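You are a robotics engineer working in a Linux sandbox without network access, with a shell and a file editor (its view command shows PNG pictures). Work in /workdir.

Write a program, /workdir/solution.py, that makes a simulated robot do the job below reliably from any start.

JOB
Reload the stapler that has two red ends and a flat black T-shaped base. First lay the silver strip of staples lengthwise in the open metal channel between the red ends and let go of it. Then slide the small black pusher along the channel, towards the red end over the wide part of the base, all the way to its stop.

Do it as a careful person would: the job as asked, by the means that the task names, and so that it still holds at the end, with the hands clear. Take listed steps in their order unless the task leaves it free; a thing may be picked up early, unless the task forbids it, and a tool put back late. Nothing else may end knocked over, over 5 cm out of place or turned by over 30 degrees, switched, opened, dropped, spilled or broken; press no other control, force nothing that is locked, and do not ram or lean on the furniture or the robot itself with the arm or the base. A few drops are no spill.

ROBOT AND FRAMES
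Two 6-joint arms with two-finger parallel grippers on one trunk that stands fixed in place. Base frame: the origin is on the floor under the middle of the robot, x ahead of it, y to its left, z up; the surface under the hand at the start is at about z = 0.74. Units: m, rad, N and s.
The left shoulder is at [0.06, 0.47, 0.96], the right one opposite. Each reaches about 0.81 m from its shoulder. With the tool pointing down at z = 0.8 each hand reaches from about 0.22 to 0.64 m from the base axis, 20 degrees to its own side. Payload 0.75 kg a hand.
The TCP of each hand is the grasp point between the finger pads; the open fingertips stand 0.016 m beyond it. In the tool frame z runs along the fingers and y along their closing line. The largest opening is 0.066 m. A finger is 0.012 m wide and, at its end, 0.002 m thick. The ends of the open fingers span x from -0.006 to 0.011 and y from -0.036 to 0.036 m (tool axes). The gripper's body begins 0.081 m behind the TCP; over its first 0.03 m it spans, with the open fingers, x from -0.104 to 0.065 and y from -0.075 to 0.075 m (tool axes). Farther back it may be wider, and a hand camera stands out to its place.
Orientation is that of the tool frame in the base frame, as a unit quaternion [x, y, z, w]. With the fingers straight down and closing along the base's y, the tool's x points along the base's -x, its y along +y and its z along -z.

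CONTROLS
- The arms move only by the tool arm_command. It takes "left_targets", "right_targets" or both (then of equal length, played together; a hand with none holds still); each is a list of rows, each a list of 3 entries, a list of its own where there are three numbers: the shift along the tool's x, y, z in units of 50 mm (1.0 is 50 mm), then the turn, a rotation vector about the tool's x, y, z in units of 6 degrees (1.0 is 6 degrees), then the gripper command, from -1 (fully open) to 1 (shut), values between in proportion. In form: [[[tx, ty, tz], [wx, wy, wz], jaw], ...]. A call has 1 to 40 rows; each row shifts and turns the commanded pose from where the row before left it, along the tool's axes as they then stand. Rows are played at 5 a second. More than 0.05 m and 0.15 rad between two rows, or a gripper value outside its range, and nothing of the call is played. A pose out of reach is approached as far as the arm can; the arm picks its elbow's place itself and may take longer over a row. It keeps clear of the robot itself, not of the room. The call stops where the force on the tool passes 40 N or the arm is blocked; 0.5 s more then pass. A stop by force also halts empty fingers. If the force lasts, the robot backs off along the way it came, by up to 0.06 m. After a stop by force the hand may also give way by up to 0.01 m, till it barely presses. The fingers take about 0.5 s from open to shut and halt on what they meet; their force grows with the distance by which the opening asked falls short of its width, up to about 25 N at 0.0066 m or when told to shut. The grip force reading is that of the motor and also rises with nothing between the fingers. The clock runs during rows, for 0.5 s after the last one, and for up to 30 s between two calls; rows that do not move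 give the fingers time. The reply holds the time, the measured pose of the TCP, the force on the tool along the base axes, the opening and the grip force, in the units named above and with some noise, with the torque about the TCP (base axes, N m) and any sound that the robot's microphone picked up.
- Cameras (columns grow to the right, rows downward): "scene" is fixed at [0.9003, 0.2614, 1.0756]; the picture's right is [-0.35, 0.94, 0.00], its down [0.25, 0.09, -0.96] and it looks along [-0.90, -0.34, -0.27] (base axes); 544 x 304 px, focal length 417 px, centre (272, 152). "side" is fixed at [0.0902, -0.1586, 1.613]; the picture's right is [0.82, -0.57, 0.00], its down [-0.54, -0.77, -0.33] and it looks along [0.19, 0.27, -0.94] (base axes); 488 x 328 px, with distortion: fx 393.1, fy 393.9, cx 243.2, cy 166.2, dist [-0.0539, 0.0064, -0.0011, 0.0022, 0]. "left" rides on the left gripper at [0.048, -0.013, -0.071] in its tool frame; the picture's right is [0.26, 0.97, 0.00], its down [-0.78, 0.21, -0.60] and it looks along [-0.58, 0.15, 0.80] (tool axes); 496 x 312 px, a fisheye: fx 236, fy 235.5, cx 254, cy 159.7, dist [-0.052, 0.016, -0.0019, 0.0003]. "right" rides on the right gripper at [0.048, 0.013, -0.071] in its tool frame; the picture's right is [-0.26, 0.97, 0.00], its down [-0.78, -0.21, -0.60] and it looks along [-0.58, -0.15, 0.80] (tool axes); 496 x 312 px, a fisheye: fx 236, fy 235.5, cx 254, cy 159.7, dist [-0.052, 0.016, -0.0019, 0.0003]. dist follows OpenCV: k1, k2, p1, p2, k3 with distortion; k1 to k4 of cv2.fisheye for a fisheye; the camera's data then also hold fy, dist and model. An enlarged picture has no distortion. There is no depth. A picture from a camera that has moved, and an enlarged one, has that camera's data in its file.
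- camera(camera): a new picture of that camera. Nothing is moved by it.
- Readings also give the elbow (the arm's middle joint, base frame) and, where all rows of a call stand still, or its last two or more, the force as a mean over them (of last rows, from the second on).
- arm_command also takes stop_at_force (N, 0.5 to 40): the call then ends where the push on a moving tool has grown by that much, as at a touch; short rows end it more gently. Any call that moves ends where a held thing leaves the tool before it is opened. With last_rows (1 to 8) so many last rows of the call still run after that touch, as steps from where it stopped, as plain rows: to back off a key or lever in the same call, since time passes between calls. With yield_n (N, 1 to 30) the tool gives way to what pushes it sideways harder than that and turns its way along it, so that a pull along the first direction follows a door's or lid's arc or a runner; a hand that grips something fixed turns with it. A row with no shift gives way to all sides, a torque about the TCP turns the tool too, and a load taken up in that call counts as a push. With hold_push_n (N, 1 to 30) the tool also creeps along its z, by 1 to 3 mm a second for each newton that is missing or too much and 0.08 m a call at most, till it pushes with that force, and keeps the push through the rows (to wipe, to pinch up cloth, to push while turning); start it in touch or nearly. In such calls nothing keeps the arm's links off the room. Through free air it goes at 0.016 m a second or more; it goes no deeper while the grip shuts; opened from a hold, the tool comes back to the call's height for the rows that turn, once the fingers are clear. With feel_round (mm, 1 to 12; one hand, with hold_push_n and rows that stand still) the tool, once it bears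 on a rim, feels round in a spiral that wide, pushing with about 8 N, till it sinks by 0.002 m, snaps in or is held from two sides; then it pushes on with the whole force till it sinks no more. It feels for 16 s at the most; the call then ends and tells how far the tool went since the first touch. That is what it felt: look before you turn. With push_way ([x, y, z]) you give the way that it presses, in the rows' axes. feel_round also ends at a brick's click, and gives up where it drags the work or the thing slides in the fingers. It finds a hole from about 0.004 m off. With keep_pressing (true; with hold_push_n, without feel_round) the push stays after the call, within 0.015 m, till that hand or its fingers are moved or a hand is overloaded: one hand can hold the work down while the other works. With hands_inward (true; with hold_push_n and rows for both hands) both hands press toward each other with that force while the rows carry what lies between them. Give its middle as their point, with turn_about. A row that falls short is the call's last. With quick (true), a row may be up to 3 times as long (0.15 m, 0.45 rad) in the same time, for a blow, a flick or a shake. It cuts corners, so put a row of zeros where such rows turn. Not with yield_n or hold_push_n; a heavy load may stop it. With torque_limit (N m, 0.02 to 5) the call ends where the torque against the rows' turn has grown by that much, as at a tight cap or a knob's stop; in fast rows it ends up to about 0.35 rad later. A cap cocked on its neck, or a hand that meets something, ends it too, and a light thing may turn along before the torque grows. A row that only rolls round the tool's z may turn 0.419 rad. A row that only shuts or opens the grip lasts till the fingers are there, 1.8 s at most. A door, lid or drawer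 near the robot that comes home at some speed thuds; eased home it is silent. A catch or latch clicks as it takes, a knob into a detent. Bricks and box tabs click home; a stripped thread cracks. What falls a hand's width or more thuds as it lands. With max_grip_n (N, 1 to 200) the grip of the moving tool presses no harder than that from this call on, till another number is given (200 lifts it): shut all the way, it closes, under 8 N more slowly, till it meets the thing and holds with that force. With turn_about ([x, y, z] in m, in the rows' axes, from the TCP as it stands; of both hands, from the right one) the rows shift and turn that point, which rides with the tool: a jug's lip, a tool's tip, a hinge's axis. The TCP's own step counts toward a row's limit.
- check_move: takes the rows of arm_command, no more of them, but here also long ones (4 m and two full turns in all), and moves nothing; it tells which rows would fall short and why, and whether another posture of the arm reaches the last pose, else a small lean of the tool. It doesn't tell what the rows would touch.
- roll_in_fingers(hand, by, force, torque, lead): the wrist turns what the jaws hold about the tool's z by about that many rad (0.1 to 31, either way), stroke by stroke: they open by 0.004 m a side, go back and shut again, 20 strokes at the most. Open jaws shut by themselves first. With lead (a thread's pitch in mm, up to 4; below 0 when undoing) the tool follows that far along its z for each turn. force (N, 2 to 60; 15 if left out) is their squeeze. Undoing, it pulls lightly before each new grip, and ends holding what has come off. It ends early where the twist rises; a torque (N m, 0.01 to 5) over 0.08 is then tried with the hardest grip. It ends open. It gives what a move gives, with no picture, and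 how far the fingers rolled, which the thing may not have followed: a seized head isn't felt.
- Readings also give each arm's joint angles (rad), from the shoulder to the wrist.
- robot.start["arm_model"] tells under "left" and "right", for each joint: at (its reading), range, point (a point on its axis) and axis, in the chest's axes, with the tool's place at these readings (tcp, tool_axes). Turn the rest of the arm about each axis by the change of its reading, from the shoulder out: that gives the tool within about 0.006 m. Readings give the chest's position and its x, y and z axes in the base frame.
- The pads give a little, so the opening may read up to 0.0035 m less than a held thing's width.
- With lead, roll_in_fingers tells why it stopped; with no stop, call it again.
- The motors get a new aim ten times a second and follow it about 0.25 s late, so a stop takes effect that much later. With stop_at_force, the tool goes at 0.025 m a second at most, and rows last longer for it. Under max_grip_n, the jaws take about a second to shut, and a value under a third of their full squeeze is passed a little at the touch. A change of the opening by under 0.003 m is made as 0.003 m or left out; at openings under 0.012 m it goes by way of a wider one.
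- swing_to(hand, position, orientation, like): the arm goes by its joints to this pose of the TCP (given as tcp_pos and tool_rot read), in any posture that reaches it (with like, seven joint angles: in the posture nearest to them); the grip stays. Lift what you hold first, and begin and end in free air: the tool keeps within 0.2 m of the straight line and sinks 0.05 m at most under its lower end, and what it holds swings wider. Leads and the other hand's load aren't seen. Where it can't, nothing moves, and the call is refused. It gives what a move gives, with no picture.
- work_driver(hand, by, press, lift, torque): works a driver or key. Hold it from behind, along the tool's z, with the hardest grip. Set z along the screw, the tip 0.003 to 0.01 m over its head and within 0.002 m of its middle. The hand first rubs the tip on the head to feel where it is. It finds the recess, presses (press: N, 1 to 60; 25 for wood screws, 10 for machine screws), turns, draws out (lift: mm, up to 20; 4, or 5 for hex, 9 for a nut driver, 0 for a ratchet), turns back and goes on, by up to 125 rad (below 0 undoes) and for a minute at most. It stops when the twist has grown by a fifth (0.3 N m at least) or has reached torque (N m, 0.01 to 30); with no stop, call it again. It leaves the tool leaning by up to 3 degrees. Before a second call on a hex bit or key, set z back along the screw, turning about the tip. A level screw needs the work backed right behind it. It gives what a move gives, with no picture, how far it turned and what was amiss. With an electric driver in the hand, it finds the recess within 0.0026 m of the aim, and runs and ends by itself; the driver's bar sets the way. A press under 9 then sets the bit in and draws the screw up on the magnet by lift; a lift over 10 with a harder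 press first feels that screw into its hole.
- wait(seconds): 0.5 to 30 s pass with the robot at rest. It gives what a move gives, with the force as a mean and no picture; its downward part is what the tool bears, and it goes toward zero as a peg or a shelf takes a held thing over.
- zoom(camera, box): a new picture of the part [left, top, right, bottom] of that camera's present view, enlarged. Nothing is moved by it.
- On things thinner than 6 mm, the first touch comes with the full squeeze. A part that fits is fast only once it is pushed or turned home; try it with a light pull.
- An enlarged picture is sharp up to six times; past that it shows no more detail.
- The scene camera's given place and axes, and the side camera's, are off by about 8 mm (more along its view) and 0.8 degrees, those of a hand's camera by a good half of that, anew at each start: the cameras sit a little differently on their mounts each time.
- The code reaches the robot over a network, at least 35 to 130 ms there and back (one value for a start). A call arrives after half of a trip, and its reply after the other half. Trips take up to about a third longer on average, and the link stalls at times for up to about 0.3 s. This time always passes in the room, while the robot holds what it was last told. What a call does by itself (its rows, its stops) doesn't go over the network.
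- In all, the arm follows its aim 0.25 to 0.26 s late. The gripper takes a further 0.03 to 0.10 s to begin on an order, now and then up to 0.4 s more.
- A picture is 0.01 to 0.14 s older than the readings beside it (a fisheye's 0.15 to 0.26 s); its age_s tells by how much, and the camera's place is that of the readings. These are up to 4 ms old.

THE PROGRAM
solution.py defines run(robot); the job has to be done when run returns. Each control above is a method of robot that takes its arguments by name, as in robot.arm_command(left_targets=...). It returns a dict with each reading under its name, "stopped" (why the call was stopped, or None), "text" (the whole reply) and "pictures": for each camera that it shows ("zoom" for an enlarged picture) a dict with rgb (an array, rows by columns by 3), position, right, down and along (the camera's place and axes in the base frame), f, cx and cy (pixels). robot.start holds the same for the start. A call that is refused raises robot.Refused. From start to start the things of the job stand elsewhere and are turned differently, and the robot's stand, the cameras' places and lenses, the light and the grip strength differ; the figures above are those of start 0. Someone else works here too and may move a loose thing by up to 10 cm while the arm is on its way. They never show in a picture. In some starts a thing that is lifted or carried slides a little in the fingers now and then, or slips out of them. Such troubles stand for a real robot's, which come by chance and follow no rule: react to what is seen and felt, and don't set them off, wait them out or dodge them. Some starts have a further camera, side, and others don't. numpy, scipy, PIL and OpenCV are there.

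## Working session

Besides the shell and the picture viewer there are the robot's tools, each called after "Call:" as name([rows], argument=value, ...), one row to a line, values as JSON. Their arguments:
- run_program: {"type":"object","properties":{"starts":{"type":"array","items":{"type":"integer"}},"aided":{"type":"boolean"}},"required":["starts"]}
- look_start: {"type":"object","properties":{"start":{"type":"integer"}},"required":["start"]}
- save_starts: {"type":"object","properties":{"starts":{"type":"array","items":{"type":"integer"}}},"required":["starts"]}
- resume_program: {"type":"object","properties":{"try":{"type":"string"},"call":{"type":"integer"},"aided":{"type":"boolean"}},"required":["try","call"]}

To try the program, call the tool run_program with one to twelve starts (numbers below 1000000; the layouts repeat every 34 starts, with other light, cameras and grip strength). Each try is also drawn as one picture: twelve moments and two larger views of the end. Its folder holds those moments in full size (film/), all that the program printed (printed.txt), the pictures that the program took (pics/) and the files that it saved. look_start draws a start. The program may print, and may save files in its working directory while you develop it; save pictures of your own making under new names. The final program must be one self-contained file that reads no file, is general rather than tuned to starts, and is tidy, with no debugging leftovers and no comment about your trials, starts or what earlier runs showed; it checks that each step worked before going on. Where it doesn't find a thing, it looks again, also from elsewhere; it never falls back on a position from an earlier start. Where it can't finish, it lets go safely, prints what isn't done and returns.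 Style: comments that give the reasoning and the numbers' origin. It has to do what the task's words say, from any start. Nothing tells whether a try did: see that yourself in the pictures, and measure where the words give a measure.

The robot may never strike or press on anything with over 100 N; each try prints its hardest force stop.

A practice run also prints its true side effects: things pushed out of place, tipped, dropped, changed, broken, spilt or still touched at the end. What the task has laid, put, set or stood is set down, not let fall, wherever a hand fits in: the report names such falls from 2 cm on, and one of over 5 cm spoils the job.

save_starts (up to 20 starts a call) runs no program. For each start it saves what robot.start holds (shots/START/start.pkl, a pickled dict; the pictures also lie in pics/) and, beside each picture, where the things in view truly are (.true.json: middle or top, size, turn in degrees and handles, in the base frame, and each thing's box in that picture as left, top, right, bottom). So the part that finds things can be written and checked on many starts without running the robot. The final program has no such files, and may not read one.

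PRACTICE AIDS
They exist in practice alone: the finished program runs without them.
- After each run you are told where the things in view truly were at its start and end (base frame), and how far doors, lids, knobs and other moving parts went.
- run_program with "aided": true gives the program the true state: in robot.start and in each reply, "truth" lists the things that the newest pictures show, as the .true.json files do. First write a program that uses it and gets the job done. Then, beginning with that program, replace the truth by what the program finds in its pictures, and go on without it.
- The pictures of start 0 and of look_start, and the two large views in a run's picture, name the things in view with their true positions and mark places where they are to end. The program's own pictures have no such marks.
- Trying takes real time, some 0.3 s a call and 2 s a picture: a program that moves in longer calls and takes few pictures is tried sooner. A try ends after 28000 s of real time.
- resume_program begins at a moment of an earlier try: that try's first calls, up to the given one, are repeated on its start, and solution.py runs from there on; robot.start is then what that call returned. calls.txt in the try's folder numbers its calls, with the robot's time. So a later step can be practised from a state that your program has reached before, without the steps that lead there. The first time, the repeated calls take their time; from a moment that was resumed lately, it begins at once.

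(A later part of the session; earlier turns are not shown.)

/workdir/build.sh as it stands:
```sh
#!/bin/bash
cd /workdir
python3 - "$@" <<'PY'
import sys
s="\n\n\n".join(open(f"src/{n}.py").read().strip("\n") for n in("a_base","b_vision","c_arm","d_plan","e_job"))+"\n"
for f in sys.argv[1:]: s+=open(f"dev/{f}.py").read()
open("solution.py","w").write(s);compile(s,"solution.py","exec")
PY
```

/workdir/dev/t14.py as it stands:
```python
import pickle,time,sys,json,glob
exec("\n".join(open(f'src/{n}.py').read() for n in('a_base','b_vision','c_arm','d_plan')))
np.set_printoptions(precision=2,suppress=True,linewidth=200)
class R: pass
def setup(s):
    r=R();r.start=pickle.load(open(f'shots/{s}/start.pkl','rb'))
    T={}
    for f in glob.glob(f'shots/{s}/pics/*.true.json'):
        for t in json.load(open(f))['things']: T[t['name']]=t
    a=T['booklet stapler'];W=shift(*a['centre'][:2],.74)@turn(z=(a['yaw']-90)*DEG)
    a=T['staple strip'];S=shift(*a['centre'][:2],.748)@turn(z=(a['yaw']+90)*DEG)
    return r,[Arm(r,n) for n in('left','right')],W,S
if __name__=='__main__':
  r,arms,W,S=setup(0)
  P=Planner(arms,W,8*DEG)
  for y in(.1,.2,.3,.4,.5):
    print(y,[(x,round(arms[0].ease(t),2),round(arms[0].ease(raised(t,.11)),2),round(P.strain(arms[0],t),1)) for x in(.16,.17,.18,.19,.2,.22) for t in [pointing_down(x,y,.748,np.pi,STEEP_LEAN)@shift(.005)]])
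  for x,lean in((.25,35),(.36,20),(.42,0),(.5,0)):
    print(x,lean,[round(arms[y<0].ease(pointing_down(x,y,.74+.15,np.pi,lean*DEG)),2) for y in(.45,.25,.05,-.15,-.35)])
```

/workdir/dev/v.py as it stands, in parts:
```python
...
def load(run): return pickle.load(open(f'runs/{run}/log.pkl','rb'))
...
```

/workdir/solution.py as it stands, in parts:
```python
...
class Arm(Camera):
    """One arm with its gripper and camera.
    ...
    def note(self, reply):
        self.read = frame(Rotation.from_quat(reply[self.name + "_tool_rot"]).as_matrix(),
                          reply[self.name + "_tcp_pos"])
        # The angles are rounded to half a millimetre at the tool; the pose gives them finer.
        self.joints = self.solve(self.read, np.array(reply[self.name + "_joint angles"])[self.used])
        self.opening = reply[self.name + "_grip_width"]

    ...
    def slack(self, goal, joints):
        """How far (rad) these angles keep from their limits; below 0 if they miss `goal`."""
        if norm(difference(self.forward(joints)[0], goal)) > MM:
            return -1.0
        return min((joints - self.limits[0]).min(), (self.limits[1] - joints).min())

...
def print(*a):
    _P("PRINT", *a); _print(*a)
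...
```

```bash
cd /workdir && cat src/b_vision.py
```

```text
# ------------------------------------------------------------------------------ pictures

def camera_pose(data):
    return frame(squared(np.c_[data["right"], data["down"], data["along"]]), data["position"])


class Picture:
    """An undistorted picture.  Its methods take points in the camera's frame."""

    def __init__(self, data, pose):
        self.pose, self.f = pose, data["f"]
        self.centre = np.array([data["cx"], data["cy"]]) - 0.5
        # In logarithms, exposure and colour cast drop out of differences; 15 damps dark grain.
        rgb = np.asarray(data["rgb"], np.float32) + 15
        self.light = np.log(rgb.mean(2))
        self.red = np.log(rgb[..., 0] / rgb[..., 1])
        self.red -= np.median(self.red)
        self.free = np.zeros_like(self.light)
        self.free[2:-2, 2:-2] = 1

    def pixels(self, points):
        return points[..., :2] / np.maximum(points[..., 2:], MM) * self.f + self.centre

    def sample(self, image, points):
        at = self.pixels(points).reshape(len(points), -1, 2).astype(np.float32)
        values = cv2.remap(image, at, None, cv2.INTER_LINEAR, borderMode=cv2.BORDER_REPLICATE)
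        return values.reshape(points.shape[:-1])

    def without(self, solids, margin):
        """The mask of free pixels, less these bodies and a margin round them."""
        free = self.free.copy()
        ring = np.array([(np.cos(a), np.sin(a), 0) for a in np.arange(8) * np.pi / 4])
        for solid in solids:
            depths = solid.corners[:, None, 2:]
            points = (solid.corners[:, None] + ring * (solid.radius + margin * depths / depths.max())).reshape(-1, 3)
            hull = cv2.convexHull(np.clip(self.pixels(points), -3e4, 3e4).astype(np.int32))
            cv2.fillConvexPoly(free, hull, 0)
        return free

    def hide(self, solids, margin):
        self.free = self.without(solids, margin)

    def hide_under_plate(self):
        """Leave out the part of the table that the robot's plate hides."""
        normal = np.cross(*apply(inv(self.pose), [(PLATE_X, y, PLATE_Z) for y in (1, -1)]))
        rows, columns = np.indices(self.free.shape, sparse=True)
        u, v = columns - self.centre[0], rows - self.centre[1]
        self.free[u * normal[0] + v * normal[1] + self.f * normal[2] > 0] = 0

    def shows(self, points):
        return self.sample(self.free, points) > 0.99

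    def on_level(self, pixel, z):
        """Where a pixel's ray meets the height z (base frame)."""
        ray = self.pose[:3, :3] @ np.r_[(pixel - self.centre) / self.f, 1]
        return self.pose[:3, 3] + ray * (z - self.pose[2, 3]) / min(ray[2], -1e-3)


class Estimate:
    """A thing's pose in the camera's frame, held near a first guess.

    `spread` tells how far the guess may be off: three shifts and three turns in the frame
    `pivot`.  `error` is the present correction, in units of that spread.
    """

    def __init__(self, guess, pivot, spread):
        self.pivot, self.rest = pivot, inv(pivot) @ guess
        self.spread, self.error = np.asarray(spread, float), np.zeros(6)

    def pose_at(self, error):
        step = error * self.spread
        return self.pivot @ frame(rotation(step[3:]), step[:3]) @ self.rest

    @property
    def pose(self):
        return self.pose_at(self.error)

    def fit(self, picture, points, seen, tangents, tolerance):
        """Bring model points onto lines that were seen (points and tangents, camera frame).

        Misses well beyond `tolerance` (px) count for little.  Returns the misses in px.
        """
        normals = unit(np.cross(seen, tangents))
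        normals *= picture.f / (norm(normals[:, :2], axis=1) * seen[:, 2])[:, None]

        def misses(error):
            return (apply(self.pose_at(error), points) * normals).sum(1)

        for widen in (4, 2, 1, 1, 1):
            miss = misses(self.error)
            slope = np.array([(misses(self.error + 1e-4 * e) - miss) / 1e-4 for e in np.eye(6)])
            weighted = slope / (tolerance ** 2 + (miss / widen) ** 2)
            self.error = self.error - np.linalg.solve(weighted @ slope.T + np.eye(6),
                                                      weighted @ miss + self.error)
        return misses(self.error)


def loose(metres, radians):
    return [metres] * 3 + [radians] * 3


def best_offsets(response, offsets):
    """Place (between the samples, by a parabola) and height of each row's highest peak."""
    before, here, after = response[:, :-2], response[:, 1:-1], response[:, 2:]
    peaks = np.where((here > before) & (here >= after), here, 0)
    at = np.arange(len(peaks)), peaks.argmax(1)
    bend = np.minimum(before[at] - 2 * here[at] + after[at], -1e-9)
    between = np.clip((before[at] - after[at]) / (2 * bend), -1, 1)
    return offsets[at[1] + 1] + between * (offsets[1] - offsets[0]), peaks[at]


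# ------------------------------------------------------------------------------ outlines
# A model is a dict of outline samples by how they show: "dark" (lighter outside), "shade" (the
# same, but soft), "red" (less red outside) or "rim" (a thin light line).

def match_outline(picture, estimate, model_at, reaches):
    """Fit a model to the edges within each reach (px) in turn.

    Returns, by kind, which samples ended on an edge, well within the last reach.
    """
    for reach in reaches:
        pose, model = estimate.pose, model_at(estimate.pose)
        kinds = np.concatenate([[kind] * len(part) for kind, part in model.items()])
        if len(kinds) < 12:
            return {kind: np.zeros(1, bool) for kind in model}
        points, tangents, outwards = np.concatenate(list(model.values())).transpose(1, 0, 2)
        at = apply(pose, points)
        at /= at[:, 2:]
        tangents, outwards = (v @ pose[:3, :3].T for v in (tangents, outwards))
        along = unit(tangents - at * tangents[:, 2:]) / picture.f
        across = np.cross(along, (0, 0, 1))
        across *= np.sign((across * (outwards - at * outwards[:, 2:])).sum(1))[:, None]
        offsets = np.arange(-reach - 3, reach + 3.1, 0.5)
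        probes = (at[:, None, None] + across[:, None, None] * offsets[:, None, None]
                  + along[:, None, None] * np.arange(-2, 3)[:, None])
        light, red = (picture.sample(image, probes).mean(2) for image in (picture.light, picture.red))
        # Blur moves an edge's steepest point in the logarithm, but not in the light itself.
        light = np.exp(light - light.max(1, keepdims=True))
        response = np.select([kinds[:, None] == "rim", kinds[:, None] == "red"],
                             [-8 * ndimage.gaussian_filter1d(light, 4, order=2),
                              -ndimage.gaussian_filter1d(red * light, 2, order=1)],
                             ndimage.gaussian_filter1d(light, 2, order=1))
        offset, strength = best_offsets(response[:, 5:-5], offsets[5:-5])
        found = strength > 0.015                           # a step of about a tenth
        seen = at + across * offset[:, None]
        tolerance = np.where(kinds == "shade", 25, max(0.6, reach / 5))
        miss = estimate.fit(picture, points[found], seen[found], along[found], tolerance[found])
        found[found] = abs(miss) < reach - 0.5
    return {kind: found[kinds == kind] for kind in model}


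def search_outline(picture, estimate, model, bands):
    """Move an estimate that may be far off to where its model covers dark and red patches.

    Random poses are rated by the contrast between points a band inside and outside the
    outline, and drawn anew round the best ones while the band narrows.
    """
    random = np.random.default_rng(0)
    errors = random.normal(size=(3000, 6)) * 1.2
    for band in bands:
        steps = errors * estimate.spread
        turns = Rotation.from_rotvec(steps[:, 3:]).as_matrix()
        score = -0.002 * (errors ** 2).sum(1)
        for kind, image, weight in (("dark", picture.light, 1), ("shade", picture.light, 0.4),
                                    ("red", -picture.red, 0.4)):
            if len(model.get(kind, ())):
                part = model[kind][::1 + len(model[kind]) // 100]
                pairs = np.r_[part[:, 0] + band * part[:, 2], part[:, 0] - band * part[:, 2]]
                pairs = apply(estimate.rest, pairs) @ turns.transpose(0, 2, 1) + steps[:, None, :3]
                pairs = apply(estimate.pivot, pairs).reshape(len(errors), 2, -1, 3)
                values = picture.sample(image, pairs)
                contrast = np.clip(values[:, 0] - values[:, 1], -0.2, 0.6)
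                score += weight * np.where(picture.shows(pairs).all(1), contrast, 0.3).mean(1)
        best = errors[np.argsort(-score)[:50]]
        scatter = 0.3 * np.cov(best.T) + np.diag(np.r_[0.4 * band / estimate.spread[:3], 0, 0, 0] ** 2)
        errors = np.r_[best, np.repeat(best, 20, 0) + random.multivariate_normal(np.zeros(6), scatter, 1000)]
    estimate.error = best[0]


def stapler_model(picture, pose):
    """What shows of the stapler at this pose (camera frame)."""
    eye = inv(pose)[:3, 3]

    def visible(samples, behind):
        free = picture.without([solid.moved(pose) for solid in behind], 2 * MM)
        return samples[picture.sample(free, apply(pose, samples[:, 0])) > 0.99]

    rims = np.array([((x, y, RIM_Z), (1, 0, 0), (0, 1, 0))
                     for x in np.arange(-88, 50, 3) * MM for y in (-RIM_Y, RIM_Y)])
    wide = visible(WIDE_BASE.outline(eye, 4 * MM), UPPER_PARTS + [STEM])
    stem = visible(STEM.outline(eye, 3 * MM), UPPER_PARTS + [WIDE_BASE])
    # A shadow lies under the base, and stands out by some mm round its wide part.  It shifts an
    # edge unless the base itself hides it from the camera.
    base, shaded = np.r_[wide, stem], np.r_[wide[:, 2, 2] < 0.3, stem[:, 2, 2] < -0.22]
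    return {"dark": base[~shaded], "shade": base[shaded],
            "red": np.r_[visible(REAR_END.outline(eye, 3 * MM), [CHANNEL, TAB]),
                         visible(FRONT_END.outline(eye, 3 * MM), [CHANNEL, TAB])],
            "rim": visible(rims, [REAR_END, FRONT_END, TAB])}


def fit_stapler(picture, guess, pivot, spread):
    """The stapler's pose (camera frame) near a guess, or None if it isn't there."""
    def model(pose):
        return stapler_model(picture, pose)

    best, best_share = None, 0.7
    for bands in ((11, 9, 7, 5, 3, 2), (6, 5, 4, 3, 2, 1.5), ()):
        estimate = Estimate(guess, pivot, spread)
        if bands:
            search_outline(picture, estimate, model(guess if best is None else best), np.array(bands) * MM)
        found = match_outline(picture, estimate, model, (10, 6, 4, 3, 3))
        edges = np.r_[found["dark"], found["red"]]
        if edges.sum() >= 40 and found["red"].sum() + 5 > 0.6 * len(found["red"]):
            # From the side, a rim merges with its wall, so the rims count for less.
            share = (edges.sum() + 0.3 * found["rim"].sum()) / (len(edges) + 0.3 * len(found["rim"]))
            if share > best_share:
                best, best_share = estimate.pose, share
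    return best


def stapler_guesses(picture):
    """Poses (base frame) given by pairs of red patches, best first by how dark their T is."""
    red = (cv2.GaussianBlur(picture.red, (0, 0), 1) > 0.45).astype(np.uint8)
    _, _, stats, centres = cv2.connectedComponentsWithStats(red)
    centres = centres[1:][stats[1:, cv2.CC_STAT_AREA] > 25]
    rear, front = REAR_END.corners.mean(0), FRONT_END.corners.mean(0)
    rated = []
    for pixel_a, pixel_b in itertools.permutations(centres, 2):
        a, b = picture.on_level(pixel_a, TABLE_Z + rear[2]), picture.on_level(pixel_b, TABLE_Z + front[2])
        if abs(norm(b - a) - norm(front - rear)) > 0.045 or norm(a[:2]) > 1:
            continue
        pose = (shift(*(a + b)[:2] / 2, TABLE_Z) @ turn(z=np.arctan2(b[1] - a[1], b[0] - a[0]))
                @ shift(-(rear + front)[0] / 2))
        seen = inv(picture.pose) @ pose
        model = stapler_model(picture, seen)
        dark = np.r_[model["dark"], model["shade"]]
        if len(dark) > 40:
            inside, outside = (picture.sample(picture.light, apply(seen, dark[:, 0] + band * dark[:, 2]))
                               for band in (-12 * MM, 12 * MM))
            rated.append((np.clip(outside - inside, -0.6, 0.6).mean(), pose))
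    return [pose for contrast, pose in sorted(rated, key=lambda r: -r[0]) if contrast > 0.2]


def fit_pusher(picture, stapler):
    """How far the pusher has gone: where its black tab breaks the channel's bright middle line."""
    eye = inv(stapler)[:3, 3]
    travels = np.arange(-5, 52, 0.25) * MM
    contrasts = []
    for travel in travels:
        samples = TAB.moved(shift(travel)).outline(eye, 2 * MM)
        samples = samples[abs(samples[:, 0, 1]) < 4 * MM]
        bands = samples[:, 2:] * np.array([[0.4], [0.8], [1.5], [2.5]]) * MM
        outside, inside = (picture.sample(picture.light, apply(stapler, samples[:, :1] + side * bands))
                           for side in (1, -1))
        contrasts.append((outside - inside).mean())
    return travels[np.argmax(contrasts)] if max(contrasts) > 0.15 else None


def fit_fingers(picture, guess, opening):
    """The tool's pose (camera frame) from the fingertips' outline, and the share that fits."""
    def model(pose):
        eye = inv(pose)[:3, 3]
        samples = np.concatenate([finger.outline(eye, MM) for finger in fingers(opening, 0.05)])
        samples = samples[samples[:, 0, 2] > TIP[2, 3] - 25 * MM]      # they curve farther up
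        return {"dark": samples[picture.shows(apply(pose, samples[:, 0]))]}

    estimate = Estimate(guess, guess @ TIP, loose(6 * MM, 0.25 * DEG))  # the mount's stated error
    search_outline(picture, estimate, model(guess), np.geomspace(4, 0.5, 14) * MM)
    found = match_outline(picture, estimate, model, (16, 10, 6, 3, 2))
    return estimate.pose, found["dark"].mean()


# ------------------------------------------------------------------------------ the strip

def level_view(picture, image, plane, xs, ys):
    """An image resampled on a plane (camera frame), and where the picture shows that plane."""
    points = apply(plane, grid(xs, ys))
    pixels_a_step = (xs[1] - xs[0]) * picture.f / norm(plane[:3, 3])
    smooth = cv2.GaussianBlur(image, (0, 0), max(0.3, 0.4 * pixels_a_step))
    return picture.sample(smooth, points), picture.shows(points)


def bar_scores(images, step, surround):
    """How well a strip-sized bar is filled, for each place and direction.

    `images(angle)` gives the evidence for a bar in that direction.  The bar is rated by the
    weaker ones of its five sections, less the evidence `surround` to its sides and past its ends.
    """
    angles = np.arange(0, 180, 5) * DEG
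    scores = []
    for angle in angles:
        image = cv2.GaussianBlur(images(angle), (0, 0), 2.5 * MM / step)

        def at(along, across):
            x, y = rotation((0, 0, angle))[:2, :2] @ (along, across) / step
            return cv2.warpAffine(image, np.array([[1, 0, -y], [0, 1, -x]]), image.shape[::-1])

        places = np.linspace(-42, 42, 5) * MM
        sections = np.sort([at(x, 0) - np.maximum(at(x, surround), at(x, -surround)) for x in places], 0)
        scores.append(sections[:4].mean(0) - 0.3 * (at(-62 * MM, 0) + at(62 * MM, 0)))
    return np.max(scores, 0), angles[np.argmax(scores, 0)]


def best_bars(score, angle, plane, xs, ys, least, count):
    """Poses of the highest peaks of `bar_scores`, 3 cm or more apart."""
    peak = (score == ndimage.maximum_filter(score, int(0.06 / (xs[1] - xs[0])))) & (score > least)
    order = np.argwhere(peak)[np.argsort(-score[peak])[:count]]
    return [plane @ shift(xs[i], ys[j]) @ turn(z=angle[i, j]) for i, j in order]


def strip_guesses(picture):
    """Poses (base frame) of strip-sized bars that stand out from the table within the arms' reach."""
    step = 3 * MM
    plane = shift(0.45, 0, TABLE_Z + STRIP_HEIGHT / 2)
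    xs, ys = np.arange(-0.33, 0.33, step), np.arange(-0.7, 0.7, step)
    light, shown = level_view(picture, picture.light, inv(picture.pose) @ plane, xs, ys)
    red, _ = level_view(picture, picture.red, inv(picture.pose) @ plane, xs, ys)
    # A median over 7 cm wipes out the strip.  Evidence is what is grey, lies on light ground and
    # is darker or lighter than any ground near it, which leaves out the edges of large things.
    ground = cv2.medianBlur(np.uint8((light - 2.7) * 85), 23) / np.float32(85) + np.float32(2.7)
    low, high = ndimage.minimum_filter(ground, 7), ndimage.maximum_filter(ground, 7)
    evidence = np.tanh(abs(light - light.clip(low, high)) / 0.3)
    evidence *= shown & (abs(red) < 0.25) & (low > np.percentile(ground[shown], 70) - 0.6)
    score, angle = bar_scores(lambda _: evidence, step, 25 * MM)
    return best_bars(score, angle, plane @ shift(z=STRIP_HEIGHT / 2), xs, ys, 0.01, 4)


def seam_guesses(picture, centre, radius):
    """Level poses (base frame) near `centre` at which the picture has the seams' rhythm."""
    step, thin = 0.5 * MM, 4
    size = cv2.getOptimalDFTSize(int((2 * radius + 0.13) / step / thin)) * thin
    xs = (np.arange(size) - size / 2) * step
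    plane = shift(*centre)
    light, shown = level_view(picture, picture.light, inv(picture.pose) @ plane, xs, xs)
    # Closing fills thin dark lines but leaves plain edges alone.
    lines = cv2.morphologyEx(light, cv2.MORPH_BLACKHAT, np.ones((5, 5)))
    spectrum = np.fft.fft2(np.tanh(lines / 0.1) * shown)
    fx, fy = np.meshgrid(*[np.fft.fftfreq(size, step) * PITCH] * 2, indexing="ij")

    def rhythm(angle):
        # Wide enough for a scale that is 15 % off; folding the spectrum thins the result.
        band = spectrum * np.exp(-((fx - np.cos(angle)) ** 2 + (fy - np.sin(angle)) ** 2) / 0.06)
        folded = band.reshape(thin, size // thin, thin, -1).mean((0, 2))
        return np.sqrt(abs(np.fft.ifft2(folded))).astype(np.float32)

    score, angle = bar_scores(rhythm, step * thin, 20 * MM)
    return best_bars(score, angle, plane, xs[::thin], xs[::thin], 0.01, 2)


def seam_depths(picture, pose, xs, ys):
    """How much darker than both its neighbours each place of the strip's top is (0 if hidden)."""
    light, shown = level_view(picture, picture.light, pose, xs, ys)
    light = ndimage.gaussian_filter(light, (0.15 * MM / (xs[1] - xs[0]), 0.4 * MM / (ys[1] - ys[0])))
    aside = int(round(1.1 * MM / (xs[1] - xs[0])))
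    # A lamp's glare hides seams, too.
    shown &= ndimage.minimum_filter(light, (4 * aside + 1, 4 * aside + 1)) < picture.light.max() - 0.02
    before, after = np.roll(light, aside, 0), np.roll(light, -aside, 0)
    return ((before + after) / 2 - light - 0.4 * abs(before - after)) * shown, shown


def fit_strip(picture, guess, spread):
    """The strip's pose (camera frame) near a guess, from its seams; None if it isn't there."""
    estimate = Estimate(guess, guess, spread)
    step = 0.2 * MM
    xs, ys = np.arange(-550, 551) * step, np.arange(-80, 81) * step
    middle = abs(ys) < 4 * MM

    def sideways(profiles):
        """The middle of the 12 mm band in profiles across the strip."""
        kernel = np.r_[-np.ones(10), np.ones(10), np.full(41, 0.3), np.ones(10), -np.ones(10)]
        return best_offsets(ndimage.correlate1d(profiles, kernel, mode="constant"), ys)[0]

    def fit(pose, points, seen, lengthwise, tolerance):
        tangents = np.where(np.array(lengthwise)[:, None], pose[:3, 0], pose[:3, 1])
        return estimate.fit(picture, points, apply(pose, seen), tangents, tolerance)

    # First the centre line, from where the rhythm is strong, whatever its phase.
    pose = estimate.pose
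    depth, shown = seam_depths(picture, pose, xs, ys)
    places = np.array([x for x in SEAMS[2::4] if shown[np.searchsorted(xs, x), middle].all()])
    if len(places) < 2:
        return None
    waves = np.exp(2j * np.pi * xs / PITCH - ((xs - places[:, None]) / (6 * MM)) ** 2)
    points = np.outer(places, (1, 0, 0))
    fit(pose, points, points + np.outer(sideways(abs(waves @ depth)), (0, 1, 0)), [True] * len(places), 1)

    # Then which seam is which: try every shift, scale and foreshortening of the row.  A seam
    # counts for a match, against it where it is missing, and not at all where it is hidden.
    pose = estimate.pose
    depth, shown = seam_depths(picture, pose, xs, ys)
    profile, shown = depth[:, middle].mean(1), shown[:, middle].all(1)
    inside = shown & (abs(xs) < STRIP_LENGTH / 2)
    if inside.sum() * step < 7 * PITCH:
        return None
    typical = max(np.percentile(profile[inside], 90), 0.004)
    vote = (np.tanh(ndimage.maximum_filter1d(profile, 3).clip(0) / (0.7 * typical)) - 0.4) * shown
    phase, scale, taper, x = np.ix_(np.arange(-2, 2, 0.4) * MM, np.arange(0.8, 1.2, 0.008),
                                    np.arange(-2.4, 2.5, 0.2), np.arange(-24, 25) * PITCH)
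    rows = phase + scale * x / (1 - taper * x)
    score = sliding_window_view(np.interp(rows, xs, vote), len(SEAMS), -1).sum(-1)
    farther = (scale - 1) * norm(pose[:3, 3])
    score -= 0.1 * (((phase + SEAMS) / spread[0]) ** 2 + (farther / spread[2]) ** 2 + taper ** 2)
    row = sliding_window_view(rows, len(SEAMS), -1)[np.unravel_index(score.argmax(), score.shape)]
    hit = np.interp(row, xs, vote) > 0
    if hit.sum() < 7:
        return None
    points, seen = (np.tile(np.outer(x[hit], (1, 0, 0)), (2, 1)) for x in (SEAMS, row))
    fit(pose, points, seen, [False] * hit.sum() + [True] * hit.sum(), 1)

    # Last, each seam's two halves and its ends.
    near = np.arange(-7, 8)
    at_seams = np.rint((SEAMS - xs[0]) / step).astype(int)[:, None] + near
    for _ in range(3):
        pose = estimate.pose
        depth, shown = seam_depths(picture, pose, xs, ys)
        visible = shown[at_seams][:, :, middle].all((1, 2))
        seams, patches = SEAMS[visible], depth[at_seams[visible]]
        points, seen, strengths = [], [], []
        for y in (-3 * MM, 3 * MM):
            offset, strength = best_offsets(patches[:, :, abs(ys - y) < 2 * MM].mean(2), near * step)
            points.append(np.c_[seams, 0 * seams + y, 0 * seams])
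            seen.append(points[-1] + np.outer(offset, (1, 0, 0)))
            strengths.append(strength)
        # The seams run on down the sides, so their middle shows a little below the top.
        points.append(np.c_[seams, 0 * seams, 0 * seams - 1.5 * MM])
        seen.append(np.c_[seams, sideways(patches[:, abs(near) <= 1].mean(1)), 0 * seams])
        clear = np.min(strengths, 0) > 0.2 * typical
        if clear.sum() < 7:
            return None
        points, seen = (np.concatenate([part[clear] for part in parts]) for parts in (points, seen))
        miss = fit(pose, points, seen, np.repeat([False, False, True], clear.sum()), 0.5)
    # Grain would put its false seams anywhere within 1.4 mm; true ones lie within 0.3 mm.
    good = (abs(miss.reshape(3, -1)[:2]) * norm(pose[:3, 3]) / picture.f < 0.3 * MM).all(0).sum()
    return estimate.pose if good >= max(7, 0.6 * visible.sum()) else None
```

```bash
cd /workdir && cat dev/wrap.py dev/x_drop.py dev/q.py dev/s.sh dev/ed.py
```

```text
# ---- development logging (not part of the final program)
import pickle as _pickle, traceback as _tb, time as _time
np.set_printoptions(precision=2, suppress=True, linewidth=200)
_LOG = []; _OUT = []; _FITS = []; _TR = {}
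def _P(*a):
    _OUT.append(" ".join(str(x) for x in a).replace("\n", ""))
_print = print
def print(*a):
    _P("PRINT", *a); _print(*a)
def _d6(v): return (np.asarray(v) / ([MM] * 3 + [DEG] * 3)).round(1)
def _p6(T): return _d6(np.r_[T[:3, 3], Rotation.from_matrix(T[:3, :3]).as_euler("xyz")])
class _Spy:
    def __init__(s, r): s._r = r; s.start = r.start; s.Refused = r.Refused
    def __getattr__(s, n):
        f = getattr(s._r, n)
        def g(**k):
            r = f(**k); _LOG.append((n, k, r))
            for t in r.get("truth") or []:
                if t["name"] in ("staple strip", "booklet stapler"):
                    v = (t.get("centre"), t.get("yaw"))
                    if _TR.get(t["name"]) != v: _TR[t["name"]] = v; _P("   TRUTH", t["name"], *v)
            for key in r:
                if "sound" in key or "heard" in key: _P("   SOUND", key, r[key])
            return r
        return g
_move = Arm.move
def _mv(self, pose, *a, **k):
    d0 = difference(self.pose @ TIP, pose @ TIP)
    try:
        _move(self, pose, *a, **k)
    finally:
        r = _LOG[-1][2] if _LOG else {}
        _P(f"#{len(_LOG)} t={r.get('t')} {self.name} move", _d6(d0), "miss", _d6(difference(pose @ TIP, self.pose @ TIP))[:3], "w", self.opening, "F", r.get(self.name + "_contact_force"))
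Arm.move = _mv
_pi = Picture.__init__
def _pinit(self, data, pose):
    _pi(self, data, pose); self._n = len(_LOG)
Picture.__init__ = _pinit
def _wrapfit(name):
    f = globals()[name]
    def g(picture, guess, *a):
        r = f(picture, guess, *a)
        _FITS.append((name, picture._n, picture.pose, np.packbits(picture.free > .5), guess, a, r))
        X = r[0] if isinstance(r, tuple) else r
        _P(f"#{picture._n} fit{len(_FITS)-1} {name}", None if X is None else (_p6(inv(guess) @ X) if np.shape(X) == (4, 4) else X), r[1] if isinstance(r, tuple) else "")
        return r
    globals()[name] = g
for _n in ("fit_stapler", "fit_strip", "fit_fingers", "fit_pusher"):
    if _n in globals(): _wrapfit(_n)
def _wrapm(name, after=None, Job=Job):
    f = getattr(Job, name, None)
    if f is None: return
    def g(self, *a, **k):
        t = _time.process_time()
        if after is None: _P(">>", name, *[getattr(x, "name", "") for x in a])
        r = f(self, *a, **k)
        if after: _P("  ", name, *after(self, a, r), f"cpu {_time.process_time()-t:.1f}")
        return r
    setattr(Job, name, g)
for _n in ("pick", "place", "push", "find_strip", "calibrate", "put_back", "approach", "carry", "drag", "recover", "let_go"): _wrapm(_n)
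_wrapm("plan", lambda s, a, r: (r.arm.name, round(r.cost, 2), "strip", _p6(r.strip), "grasp", _p6(r.grasp @ TIP @ turn(x=np.pi)), "target", _p6(r.target)), Planner)
_wrapm("open_to", lambda s, a, r: (a[0], s.opening), Arm)
_wrapm("find_stapler", lambda s, a, r: (_p6(s.stapler),))
_wrapm("see_stapler", lambda s, a, r: ("tips", _p6(inv(s.stapler) @ a[0].pose @ TIP)[:3], "skew", (rotvec(a[0].skew) / DEG).round(1), *(() if a[0].held is None else ("ends", (apply(inv(s.stapler) @ a[0].pose @ a[0].held, STRIP_ENDS) / MM).round(1), "grasp", _p6(inv(a[0].held) @ TIP @ turn(x=np.pi))))))
_wrapm("see_strip", lambda s, a, r: ("tips", _p6(inv(s.strip) @ a[0].pose @ TIP @ turn(x=np.pi)), "skew", (rotvec(a[0].skew) / DEG).round(1)))
_wrapm("inspect", lambda s, a, r: (r[0].name, "travel", r[1], "loaded", s.loaded, "ends", (apply(inv(s.stapler) @ s.strip, STRIP_ENDS) / MM).round(1)))
_run = run
def run(robot):
    try:
        _run(_Spy(robot))
    except BaseException:
        _OUT.append(_tb.format_exc()); raise
    finally:
        _pickle.dump((robot.start, _LOG, _FITS), open("log.pkl", "wb"))
        open("out.txt", "w").write("\n".join(_OUT) + "\n")

# dev: let the strip fall once, at a place that depends on the start
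_place = Job.place
_DROPS = [(-20, 0, 80, 0), (-20, 7, 70, 0), (-20, 0, 55, 12), (-20, 13, 80, 0), (60, 10, 80, 0), (120, 30, 80, 0), (170, 40, 40, 30), (-20, -30, 80, 0), (10, 4, 80, 3), (-20, -9.5, 52, 0)]
def _drop(self, arm, target):
    if not hasattr(self, "dropped"):
        self.dropped = True
        x, y, z, h = _DROPS[_WHICH(arm.robot.start)]
        print("DROP", x, y, z, h)
        self.carry(arm, self.stapler @ target @ inv(arm.held)); self.see_stapler(arm, ROUGHLY)
        if z < 60 and x > 50: arm.move(self.stapler @ shift(x * MM, y * MM, .09) @ turn(z=np.pi + h * DEG) @ inv(arm.held))
        arm.settle(self.stapler @ shift(x * MM, y * MM, z * MM + .008) @ turn(z=np.pi + h * DEG) @ inv(arm.held), (3, 1.5, 2))
        arm.open_to(.016); arm.open_to(0)
        raise Setback("dropped")
    _place(self, arm, target)
Job.place = _drop
def _WHICH(start):
    c = [t["centre"] for t in start["truth"] if t["name"] == "staple strip"][0]
    return _STRIPS.index(c[:2])
_STRIPS = [[0.303, 0.213], [0.269, 0.252], [0.398, 0.315], [0.358, 0.228], [0.321, 0.395], [0.289, 0.188], [0.316, 0.316], [0.322, 0.113], [0.28, 0.271], [0.282, 0.282]]
MOST_SETBACKS = 5
# per-run digest: why each setback happened, bites, release heights
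import sys,glob,re
for pre in sys.argv[1:]:
  for d in sorted(glob.glob(f'runs/{pre}*')):
    L=[re.sub(r'\[ ','[',re.sub(' +',' ',l.strip())) for l in open(d+'/out.txt')]
    out=[];moved=False;first=True;bites=[];lastfit='';rel=''
    for l in L:
        if l.startswith('>> approach'): moved=False
        if l.startswith('TRUTH staple'): moved=l[19:]
        if re.match(r'#\d+ fit\d',l): lastfit=' '.join(l.split()[:2])
        if 'Setback' in l: out.append(f'{l[15:60]} ({lastfit}; moved={moved})')
        m=re.search(r'see_stapler.*ends (\[\[.*\]\]) grasp \[(\S+) \S+ (\S+)',l)
        if m: bites.append(m[3]);rel=m[1]
    print(d[5:],'bites',*bites,'rel',rel,*out)
#!/bin/bash
# short summary of runs: s.sh prefix
for d in /workdir/runs/$1*; do echo "== $(basename $d)"; grep -E "PRINT Setback|PRINT Not|PRINT The| plan | inspect |Error|>> put_back" $d/out.txt | sed 's/  */ /g; s/\[ /[/g' | cut -c1-170; done
def sub(path, old, new):
    s=open(path).read(); assert s.count(old)==1,(path,old,s.count(old)); open(path,'w').write(s.replace(old,new))
```

```bash
cd /workdir && ./build.sh && cat > dev/t21.py <<'E'
import pickle,sys,numpy as np
sys.path.insert(0,'/workdir')
from solution import *
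np.set_printoptions(precision=3,suppress=True,linewidth=200)
start,log,fits=pickle.load(open('runs/016_start7/log.pkl','rb'))
class R: pass
r=R(); r.start=start
a=Arm(r,'left')
print(a.limits)
for i,(n,k,rep) in enumerate(log[:36]):
    if 'left_joint angles' in rep and n=='arm_command':
        a.note(rep); print(i+1,a.joints,a.slack(a.read,a.joints), a.read[:3,3])
E
python3 dev/t21.py
```

```text
[[-3.054 -1.815  0.035 -3.054  0.1   -3.054]
 [ 3.054  1.222  3.107  3.054  2.199  3.054]]
1 [ 0.069 -0.213  2.16   0.013  1.201  0.068] 0.9468613205139937 [0.332 0.449 0.956]
3 [ 0.069 -0.213  2.16   0.013  1.201  0.067] 0.9468394052492806 [0.332 0.449 0.956]
9 [0.439 0.167 2.049 0.144 1.175 0.437] 1.0245287264681657 [0.32  0.319 0.874]
11 [0.44  0.167 2.048 0.147 1.174 0.44 ] 1.0252822388030916 [0.321 0.318 0.874]
12 [0.425 0.338 2.08  0.188 1.    0.416] 0.8833108217205498 [0.322 0.317 0.808]
14 [0.422 0.434 2.086 0.203 0.9   0.4  ] 0.7879499644756107 [0.323 0.317 0.773]
16 [0.422 0.474 2.084 0.208 0.865 0.389] 0.7479833635647191 [0.323 0.318 0.759]
18 [0.42  0.473 2.086 0.214 0.863 0.38 ] 0.7483797233559607 [0.323 0.317 0.759]
19 [0.418 0.35  2.079 0.204 0.989 0.411] 0.8716120607997591 [0.323 0.316 0.805]
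21 [0.776 0.413 1.958 0.371 0.617 2.104] 0.5165138856513523 [0.33  0.146 0.804]
22 [0.778 0.326 1.935 0.312 0.729 2.169] 0.6291353559242508 [0.329 0.148 0.842]
23 [1.029 0.875 0.938 0.17  1.105 2.585] 0.3465046832177794 [ 0.346 -0.063  0.842]
26 [0.936 0.282 2.004 0.079 0.605 3.011] 0.043142691798759625 [0.3   0.129 0.842]
27 [0.933 0.374 2.025 0.091 0.493 2.993] 0.06134179579815502 [0.302 0.129 0.804]
28 [0.933 0.379 2.027 0.094 0.491 2.986] 0.06856968237720995 [0.3   0.131 0.801]
29 [0.938 0.38  2.028 0.093 0.489 2.988] 0.06669303031311768 [0.299 0.129 0.8  ]
30 [0.938 0.383 2.026 0.092 0.492 2.986] 0.06815972270227277 [0.298 0.13  0.799]
31 [0.94  0.382 2.028 0.089 0.492 2.998] 0.05609732839012738 [0.298 0.13  0.799]
32 [0.941 0.382 2.029 0.087 0.486 2.998] 0.05630588857532404 [0.298 0.129 0.799]
33 [0.941 0.178 1.949 0.057 0.77  3.043] 0.011754202353606136 [0.298 0.13  0.893]
34 [0.941 0.178 1.944 0.057 0.775 3.043] 0.010896166816010133 [0.298 0.129 0.894]
```

```bash
cd /workdir && sed -n '/DROP/,$p' runs/016_start8/out.txt | cut -c1-200 | head -90
```

```text
PRINT DROP -20 -30 80 0
>> carry left 
   TRUTH staple strip [0.321, 0.091, 0.785] -2.0
#22 t=44.0 left move [  2.6 -16.4  -0.6   0.8  -0.5 117.9] miss [ 0.5 -2.4  4.6] w 0.0107 F [8.7, -11.5, -8.2]
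   TRUTH staple strip [0.32, 0.093, 0.828] -1.0
#23 t=46.0 left move [ 0.   0.  43.8  0.   0.   0. ] miss [-1.2  1.2 -0.3] w 0.0107 F [-0.1, 0.1, -10.1]
   TRUTH staple strip [0.344, -0.11, 0.826] -2.0
#24 t=49.8 left move [  21.  -207.8   -0.2    0.6    0.3   -0.3] miss [0.8 1.  1.6] w 0.0107 F [-13.2, 24.4, 0.6]
#26 fit9 fit_strip [ 0.2  0.4 -3.4 -0.2  0.6 -0.4] 
#25 fit10 fit_stapler [-10.5   1.7   3.5  -0.6   0.2   1.2] 
   see_stapler tips [-8.9 -3.8 89.7] skew [1.6 2.7 1.8] ends [[ 41.   -4.7  83.6] [-58.9  -2.2  81.7]] grasp [ -0.2   0.2  -0.9   0.1 -24.4  -0. ] cpu 0.5
   TRUTH staple strip [0.368, -0.121, 0.822] -1.0
#27 t=52.7 left move [ 26.5 -10.8  -2.7  -1.1  -0.6   1.5] miss [-2.2  0.6 -0.6] w 0.0107 F [-15.0, 25.0, 1.0]
   TRUTH staple strip [0.371, -0.12, 0.818] 0.0
#28 t=53.9 left move [ 2.2 -0.6  0.6 -0.5  0.1  0.6] miss [ 0.7  1.2 -4.9] w 0.0107 F [-5.5, 8.7, 2.9]
   TRUTH staple strip [0.37, -0.119, 0.815] 0.0
#29 t=55.1 left move [-0.7 -1.2  4.9 -0.6  0.3  0.2] miss [ 0.3  1.8 -8.1] w 0.0107 F [10.3, -19.6, -3.6]
   TRUTH staple strip [0.371, -0.121, 0.82] 0.0
#30 t=56.5 left move [-0.3 -1.8  8.1 -0.6 -0.3 -0.3] miss [ 0.5  0.3 -3. ] w 0.0107 F [-1.6, 1.3, -7.2]
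   TRUTH staple strip [0.369, -0.119, 0.817] 0.0
#31 t=57.7 left move [-0.5 -0.3  3.  -0.2 -0.  -0.2] miss [-1.2  1.8 -6. ] w 0.0107 F [10.9, -18.0, -6.3]
   TRUTH staple strip [0.369, -0.12, 0.756] 0.0
   open_to 0.016 0.0158 cpu 0.0
   open_to 0 0.0 cpu 0.0
PRINT Setback: dropped
>> recover
>> let_go left
   open_to 0.016 0.016 cpu 0.0
#35 t=63.8 left move [ 0.   0.  53.5  0.   0.   0. ] miss [ 0.5  0.5 -3.1] w 0.016 F [0.1, -1.0, -8.3]
   open_to 0.066 0.066 cpu 0.0
>> let_go right
#38 fit11 fit_stapler [-1.2  7.  -3.7  0.6 -0.7 -1.7] 
   find_stapler [339.3 -98.9 740.    0.    0.   90.2] cpu 0.6
#39 t=74.7 left move [-37.2 578.   54.3  21.9 -18.7 -86.1] miss [-4.4 -1.3  2.1] w 0.066 F [11.4, -1.5, -2.7]
#40 t=80.8 right move [ 10.3 261.8 -60.   -0.2  -0.4  90.1] miss [ 1.3 -2.3 -2.8] w 0.066 F [-10.1, -10.9, -2.1]
#41 fit12 fit_stapler [-1.2 -3.4  1.3  0.9 -0.3 -3.7] 
   see_stapler tips [-90.3  -1.5 136.5] skew [-0.3 -0.9  3.7] cpu 0.5
#42 fit13 fit_pusher -0.00025 
#42 fit14 fit_strip None 
   inspect right travel -0.00025 loaded False ends [[ 23.7 -25.2  78.6] [-76.3 -24.9  78.1]] cpu 0.8
#43 fit15 fit_strip [-9.2 -0.1  7.2 -0.2 -1.   0.3] 
>> approach
   plan right 9.61 strip [ 368.9 -124.3  759.2    0.2    1.   -89.7] grasp [  0.    0.   -1.8 -24.    0.    0. ] target [-20.    0.   54.8   0.    0.  180. ] cpu 0.8
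#44 t=85.3 right move [27.5 66.9 -9.8  1.3 24.9 -3.1] miss [-0.2  0.2 -2.3] w 0.066 F [-16.8, -14.0, -0.3]
#45 fit16 fit_strip [-2.4 -1.3  9.6  0.6  0.8 -3.9] 
>> pick 
   open_to 0.024 0.0238 cpu 0.0
#47 t=90.3 right move [  0.4   2.4 -54.8  -1.2   1.    0.5] miss [2.8 1.5 0.1] w 0.0238 F [-5.0, -4.9, 3.0]
#48 fit17 fit_strip [ 0.2 -0.4  0.1 -0.1 -0.   0.2] 
   see_strip tips [ -1.6   3.1  48.2 -23.3   0.2  -0.4] skew [ 0.5 -1.7  2.7] cpu 0.1
#49 t=93.1 right move [ -3.1  -1.6 -36.   -0.2   0.7   0.4] miss [-1.6 -1.  -1.7] w 0.0238 F [-6.1, -6.2, 3.8]
#50 fit18 fit_strip [-0.9 -0.6  0.1  0.2 -0.1 -0.1] 
   see_strip tips [  1.9  -1.   10.4 -24.6  -0.4   0.1] skew [ 0.5 -1.4  2.8] cpu 0.1
#51 t=94.9 right move [  1.    1.9 -12.2   0.4  -0.6  -0.1] miss [ 0.2 -0.4  0.3] w 0.0238 F [-0.1, -0.2, 4.9]
#52 fit19 fit_strip [-0.3 -0.3  0.2 -0.   0.1 -0. ] 
   see_strip tips [  0.7   0.5  -1.6 -24.2  -0.1  -0.1] skew [ 0.5 -1.5  2.8] cpu 0.1
   TRUTH staple strip [0.364, -0.12, 0.756] 0.0
   TRUTH booklet stapler [0.34, -0.1, 0.765] 180.0
   open_to 0 0.0 cpu 0.0
PRINT Setback: the fingers missed the strip
>> recover
>> let_go left
>> let_go right
   open_to 0.016 0.016 cpu 0.0
#55 t=100.3 right move [  0.    0.  119.5   0.    0.    0. ] miss [ -2.1   0.1 -10. ] w 0.016 F [-1.3, -1.7, -8.1]
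   open_to 0.066 0.066 cpu 0.0
#58 fit20 fit_stapler [-1.   6.9 -3.7  0.5 -0.7 -1.6] 
   find_stapler [339.3 -98.9 740.    0.    0.   90.2] cpu 0.6
#59 t=105.1 right move [-48.1 -48.9   8.2   0.9 -24.9  -0.3] miss [ 0.  -0.4  0.8] w 0.066 F [10.7, 11.5, -1.3]
#60 fit21 fit_stapler [-1.4 -2.8  1.5 -0.7 -0.7 -0.8] 
   see_stapler tips [-67.5  20.2 140.4] skew [-0.2 -0.8  3.6] cpu 0.6
#61 fit22 fit_pusher 0.001 
#61 fit23 fit_strip None 
   inspect right travel 0.001 loaded False ends [[ 32.3 -31.3  14.3] [-67.7 -31.4  14.1]] cpu 0.9
#62 fit24 fit_strip [-5.4  2.2  8.4  0.1 -0.4  0.1] 
>> approach
PRINT Setback: neither hand can get at the strip and bring it to the stapler
>> recover
>> let_go left
>> let_go right
#64 fit25 fit_stapler [-1.   7.  -3.7  0.6 -0.6 -1.7] 
   find_stapler [339.3 -98.9 740.    0.    0.   90.2] cpu 0.6
#65 t=108.9 right move [ 0.   0.6 -0.8  0.7 -0.7 -1.2] miss [-0.5  0.4  0. ] w 0.066 F [12.2, 11.6, -0.5]
#66 fit26 fit_stapler [-2.  -0.2  0.5  0.1 -0.1 -0.2] 
   see_stapler tips [-67.5  20.9 139.6] skew [-0.3 -0.9  3.7] cpu 0.6
#67 fit27 fit_pusher -0.00025 
#67 fit28 fit_strip None 
   inspect right travel -0.00025 loaded False ends [[-70.  -24.7  11.7] [ 30.  -24.9  12.3]] cpu 0.9
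#68 fit29 fit_strip [-10.2   2.5   7.8   0.2  -0.5   0.5] 
>> approach
```

```bash
cd /workdir && grep -H " plan " runs/01[0-6]*/out.txt | sed 's/  */ /g; s/\[ /[/g' | awk -F'grasp' '{split($2,a," "); if (a[4]+0>9 || a[4]+0<-9) print $1, $2}' | cut -c1-210; cat dev/t15.py; grep -c "missed" runs/01[0-6]*/out.txt | grep -v ":0"
```

```text
runs/016_start8/out.txt: plan right 9.61 strip [368.9 -124.3 759.2 0.2 1. -89.7]   [0. 0. -1.8 -24. 0. 0. ] target [-20. 0. 54.8 0. 0. 180. ] cpu 0.8
__name__='x';exec(open('dev/t14.py').read())
def p6(T): return None if T is None else (np.r_[T[:3,3]/MM,Rotation.from_matrix(T[:3,:3]).as_euler('xyz')/DEG]).round().astype(int).tolist()
def show(tag,W,S,arms):
    t=time.process_time()
    try: p=Planner(arms,W,[]).plan(S)
    except Setback as e: return f'{tag} none {time.process_time()-t:.1f}'
    return f'{tag} {p.arm.name} {p.cost:.1f} g {p6(p.grasp@TIP@turn(x=np.pi))} t {p6(p.target)} {"DRAG" if p.hold is None else ""} {time.process_time()-t:.1f}s'
def job(a):
    r,arms,W,S=setup(a[0])
    if len(a)>1: S=shift(a[1],a[2],.748)@turn(z=a[3]*DEG)
    return show(a,W,S,arms)
import multiprocessing as mp,os
A=[(s,) for s in range(34)]+[(0,x,y,h) for x in(.17,.19,.21,.23) for y in(.13,.3) for h in(0,50,88)]
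job.__module__='__main__'
with mp.Pool(os.cpu_count()) as p: print('\n'.join(p.map(job,A)))
runs/016_start8/out.txt:1
```

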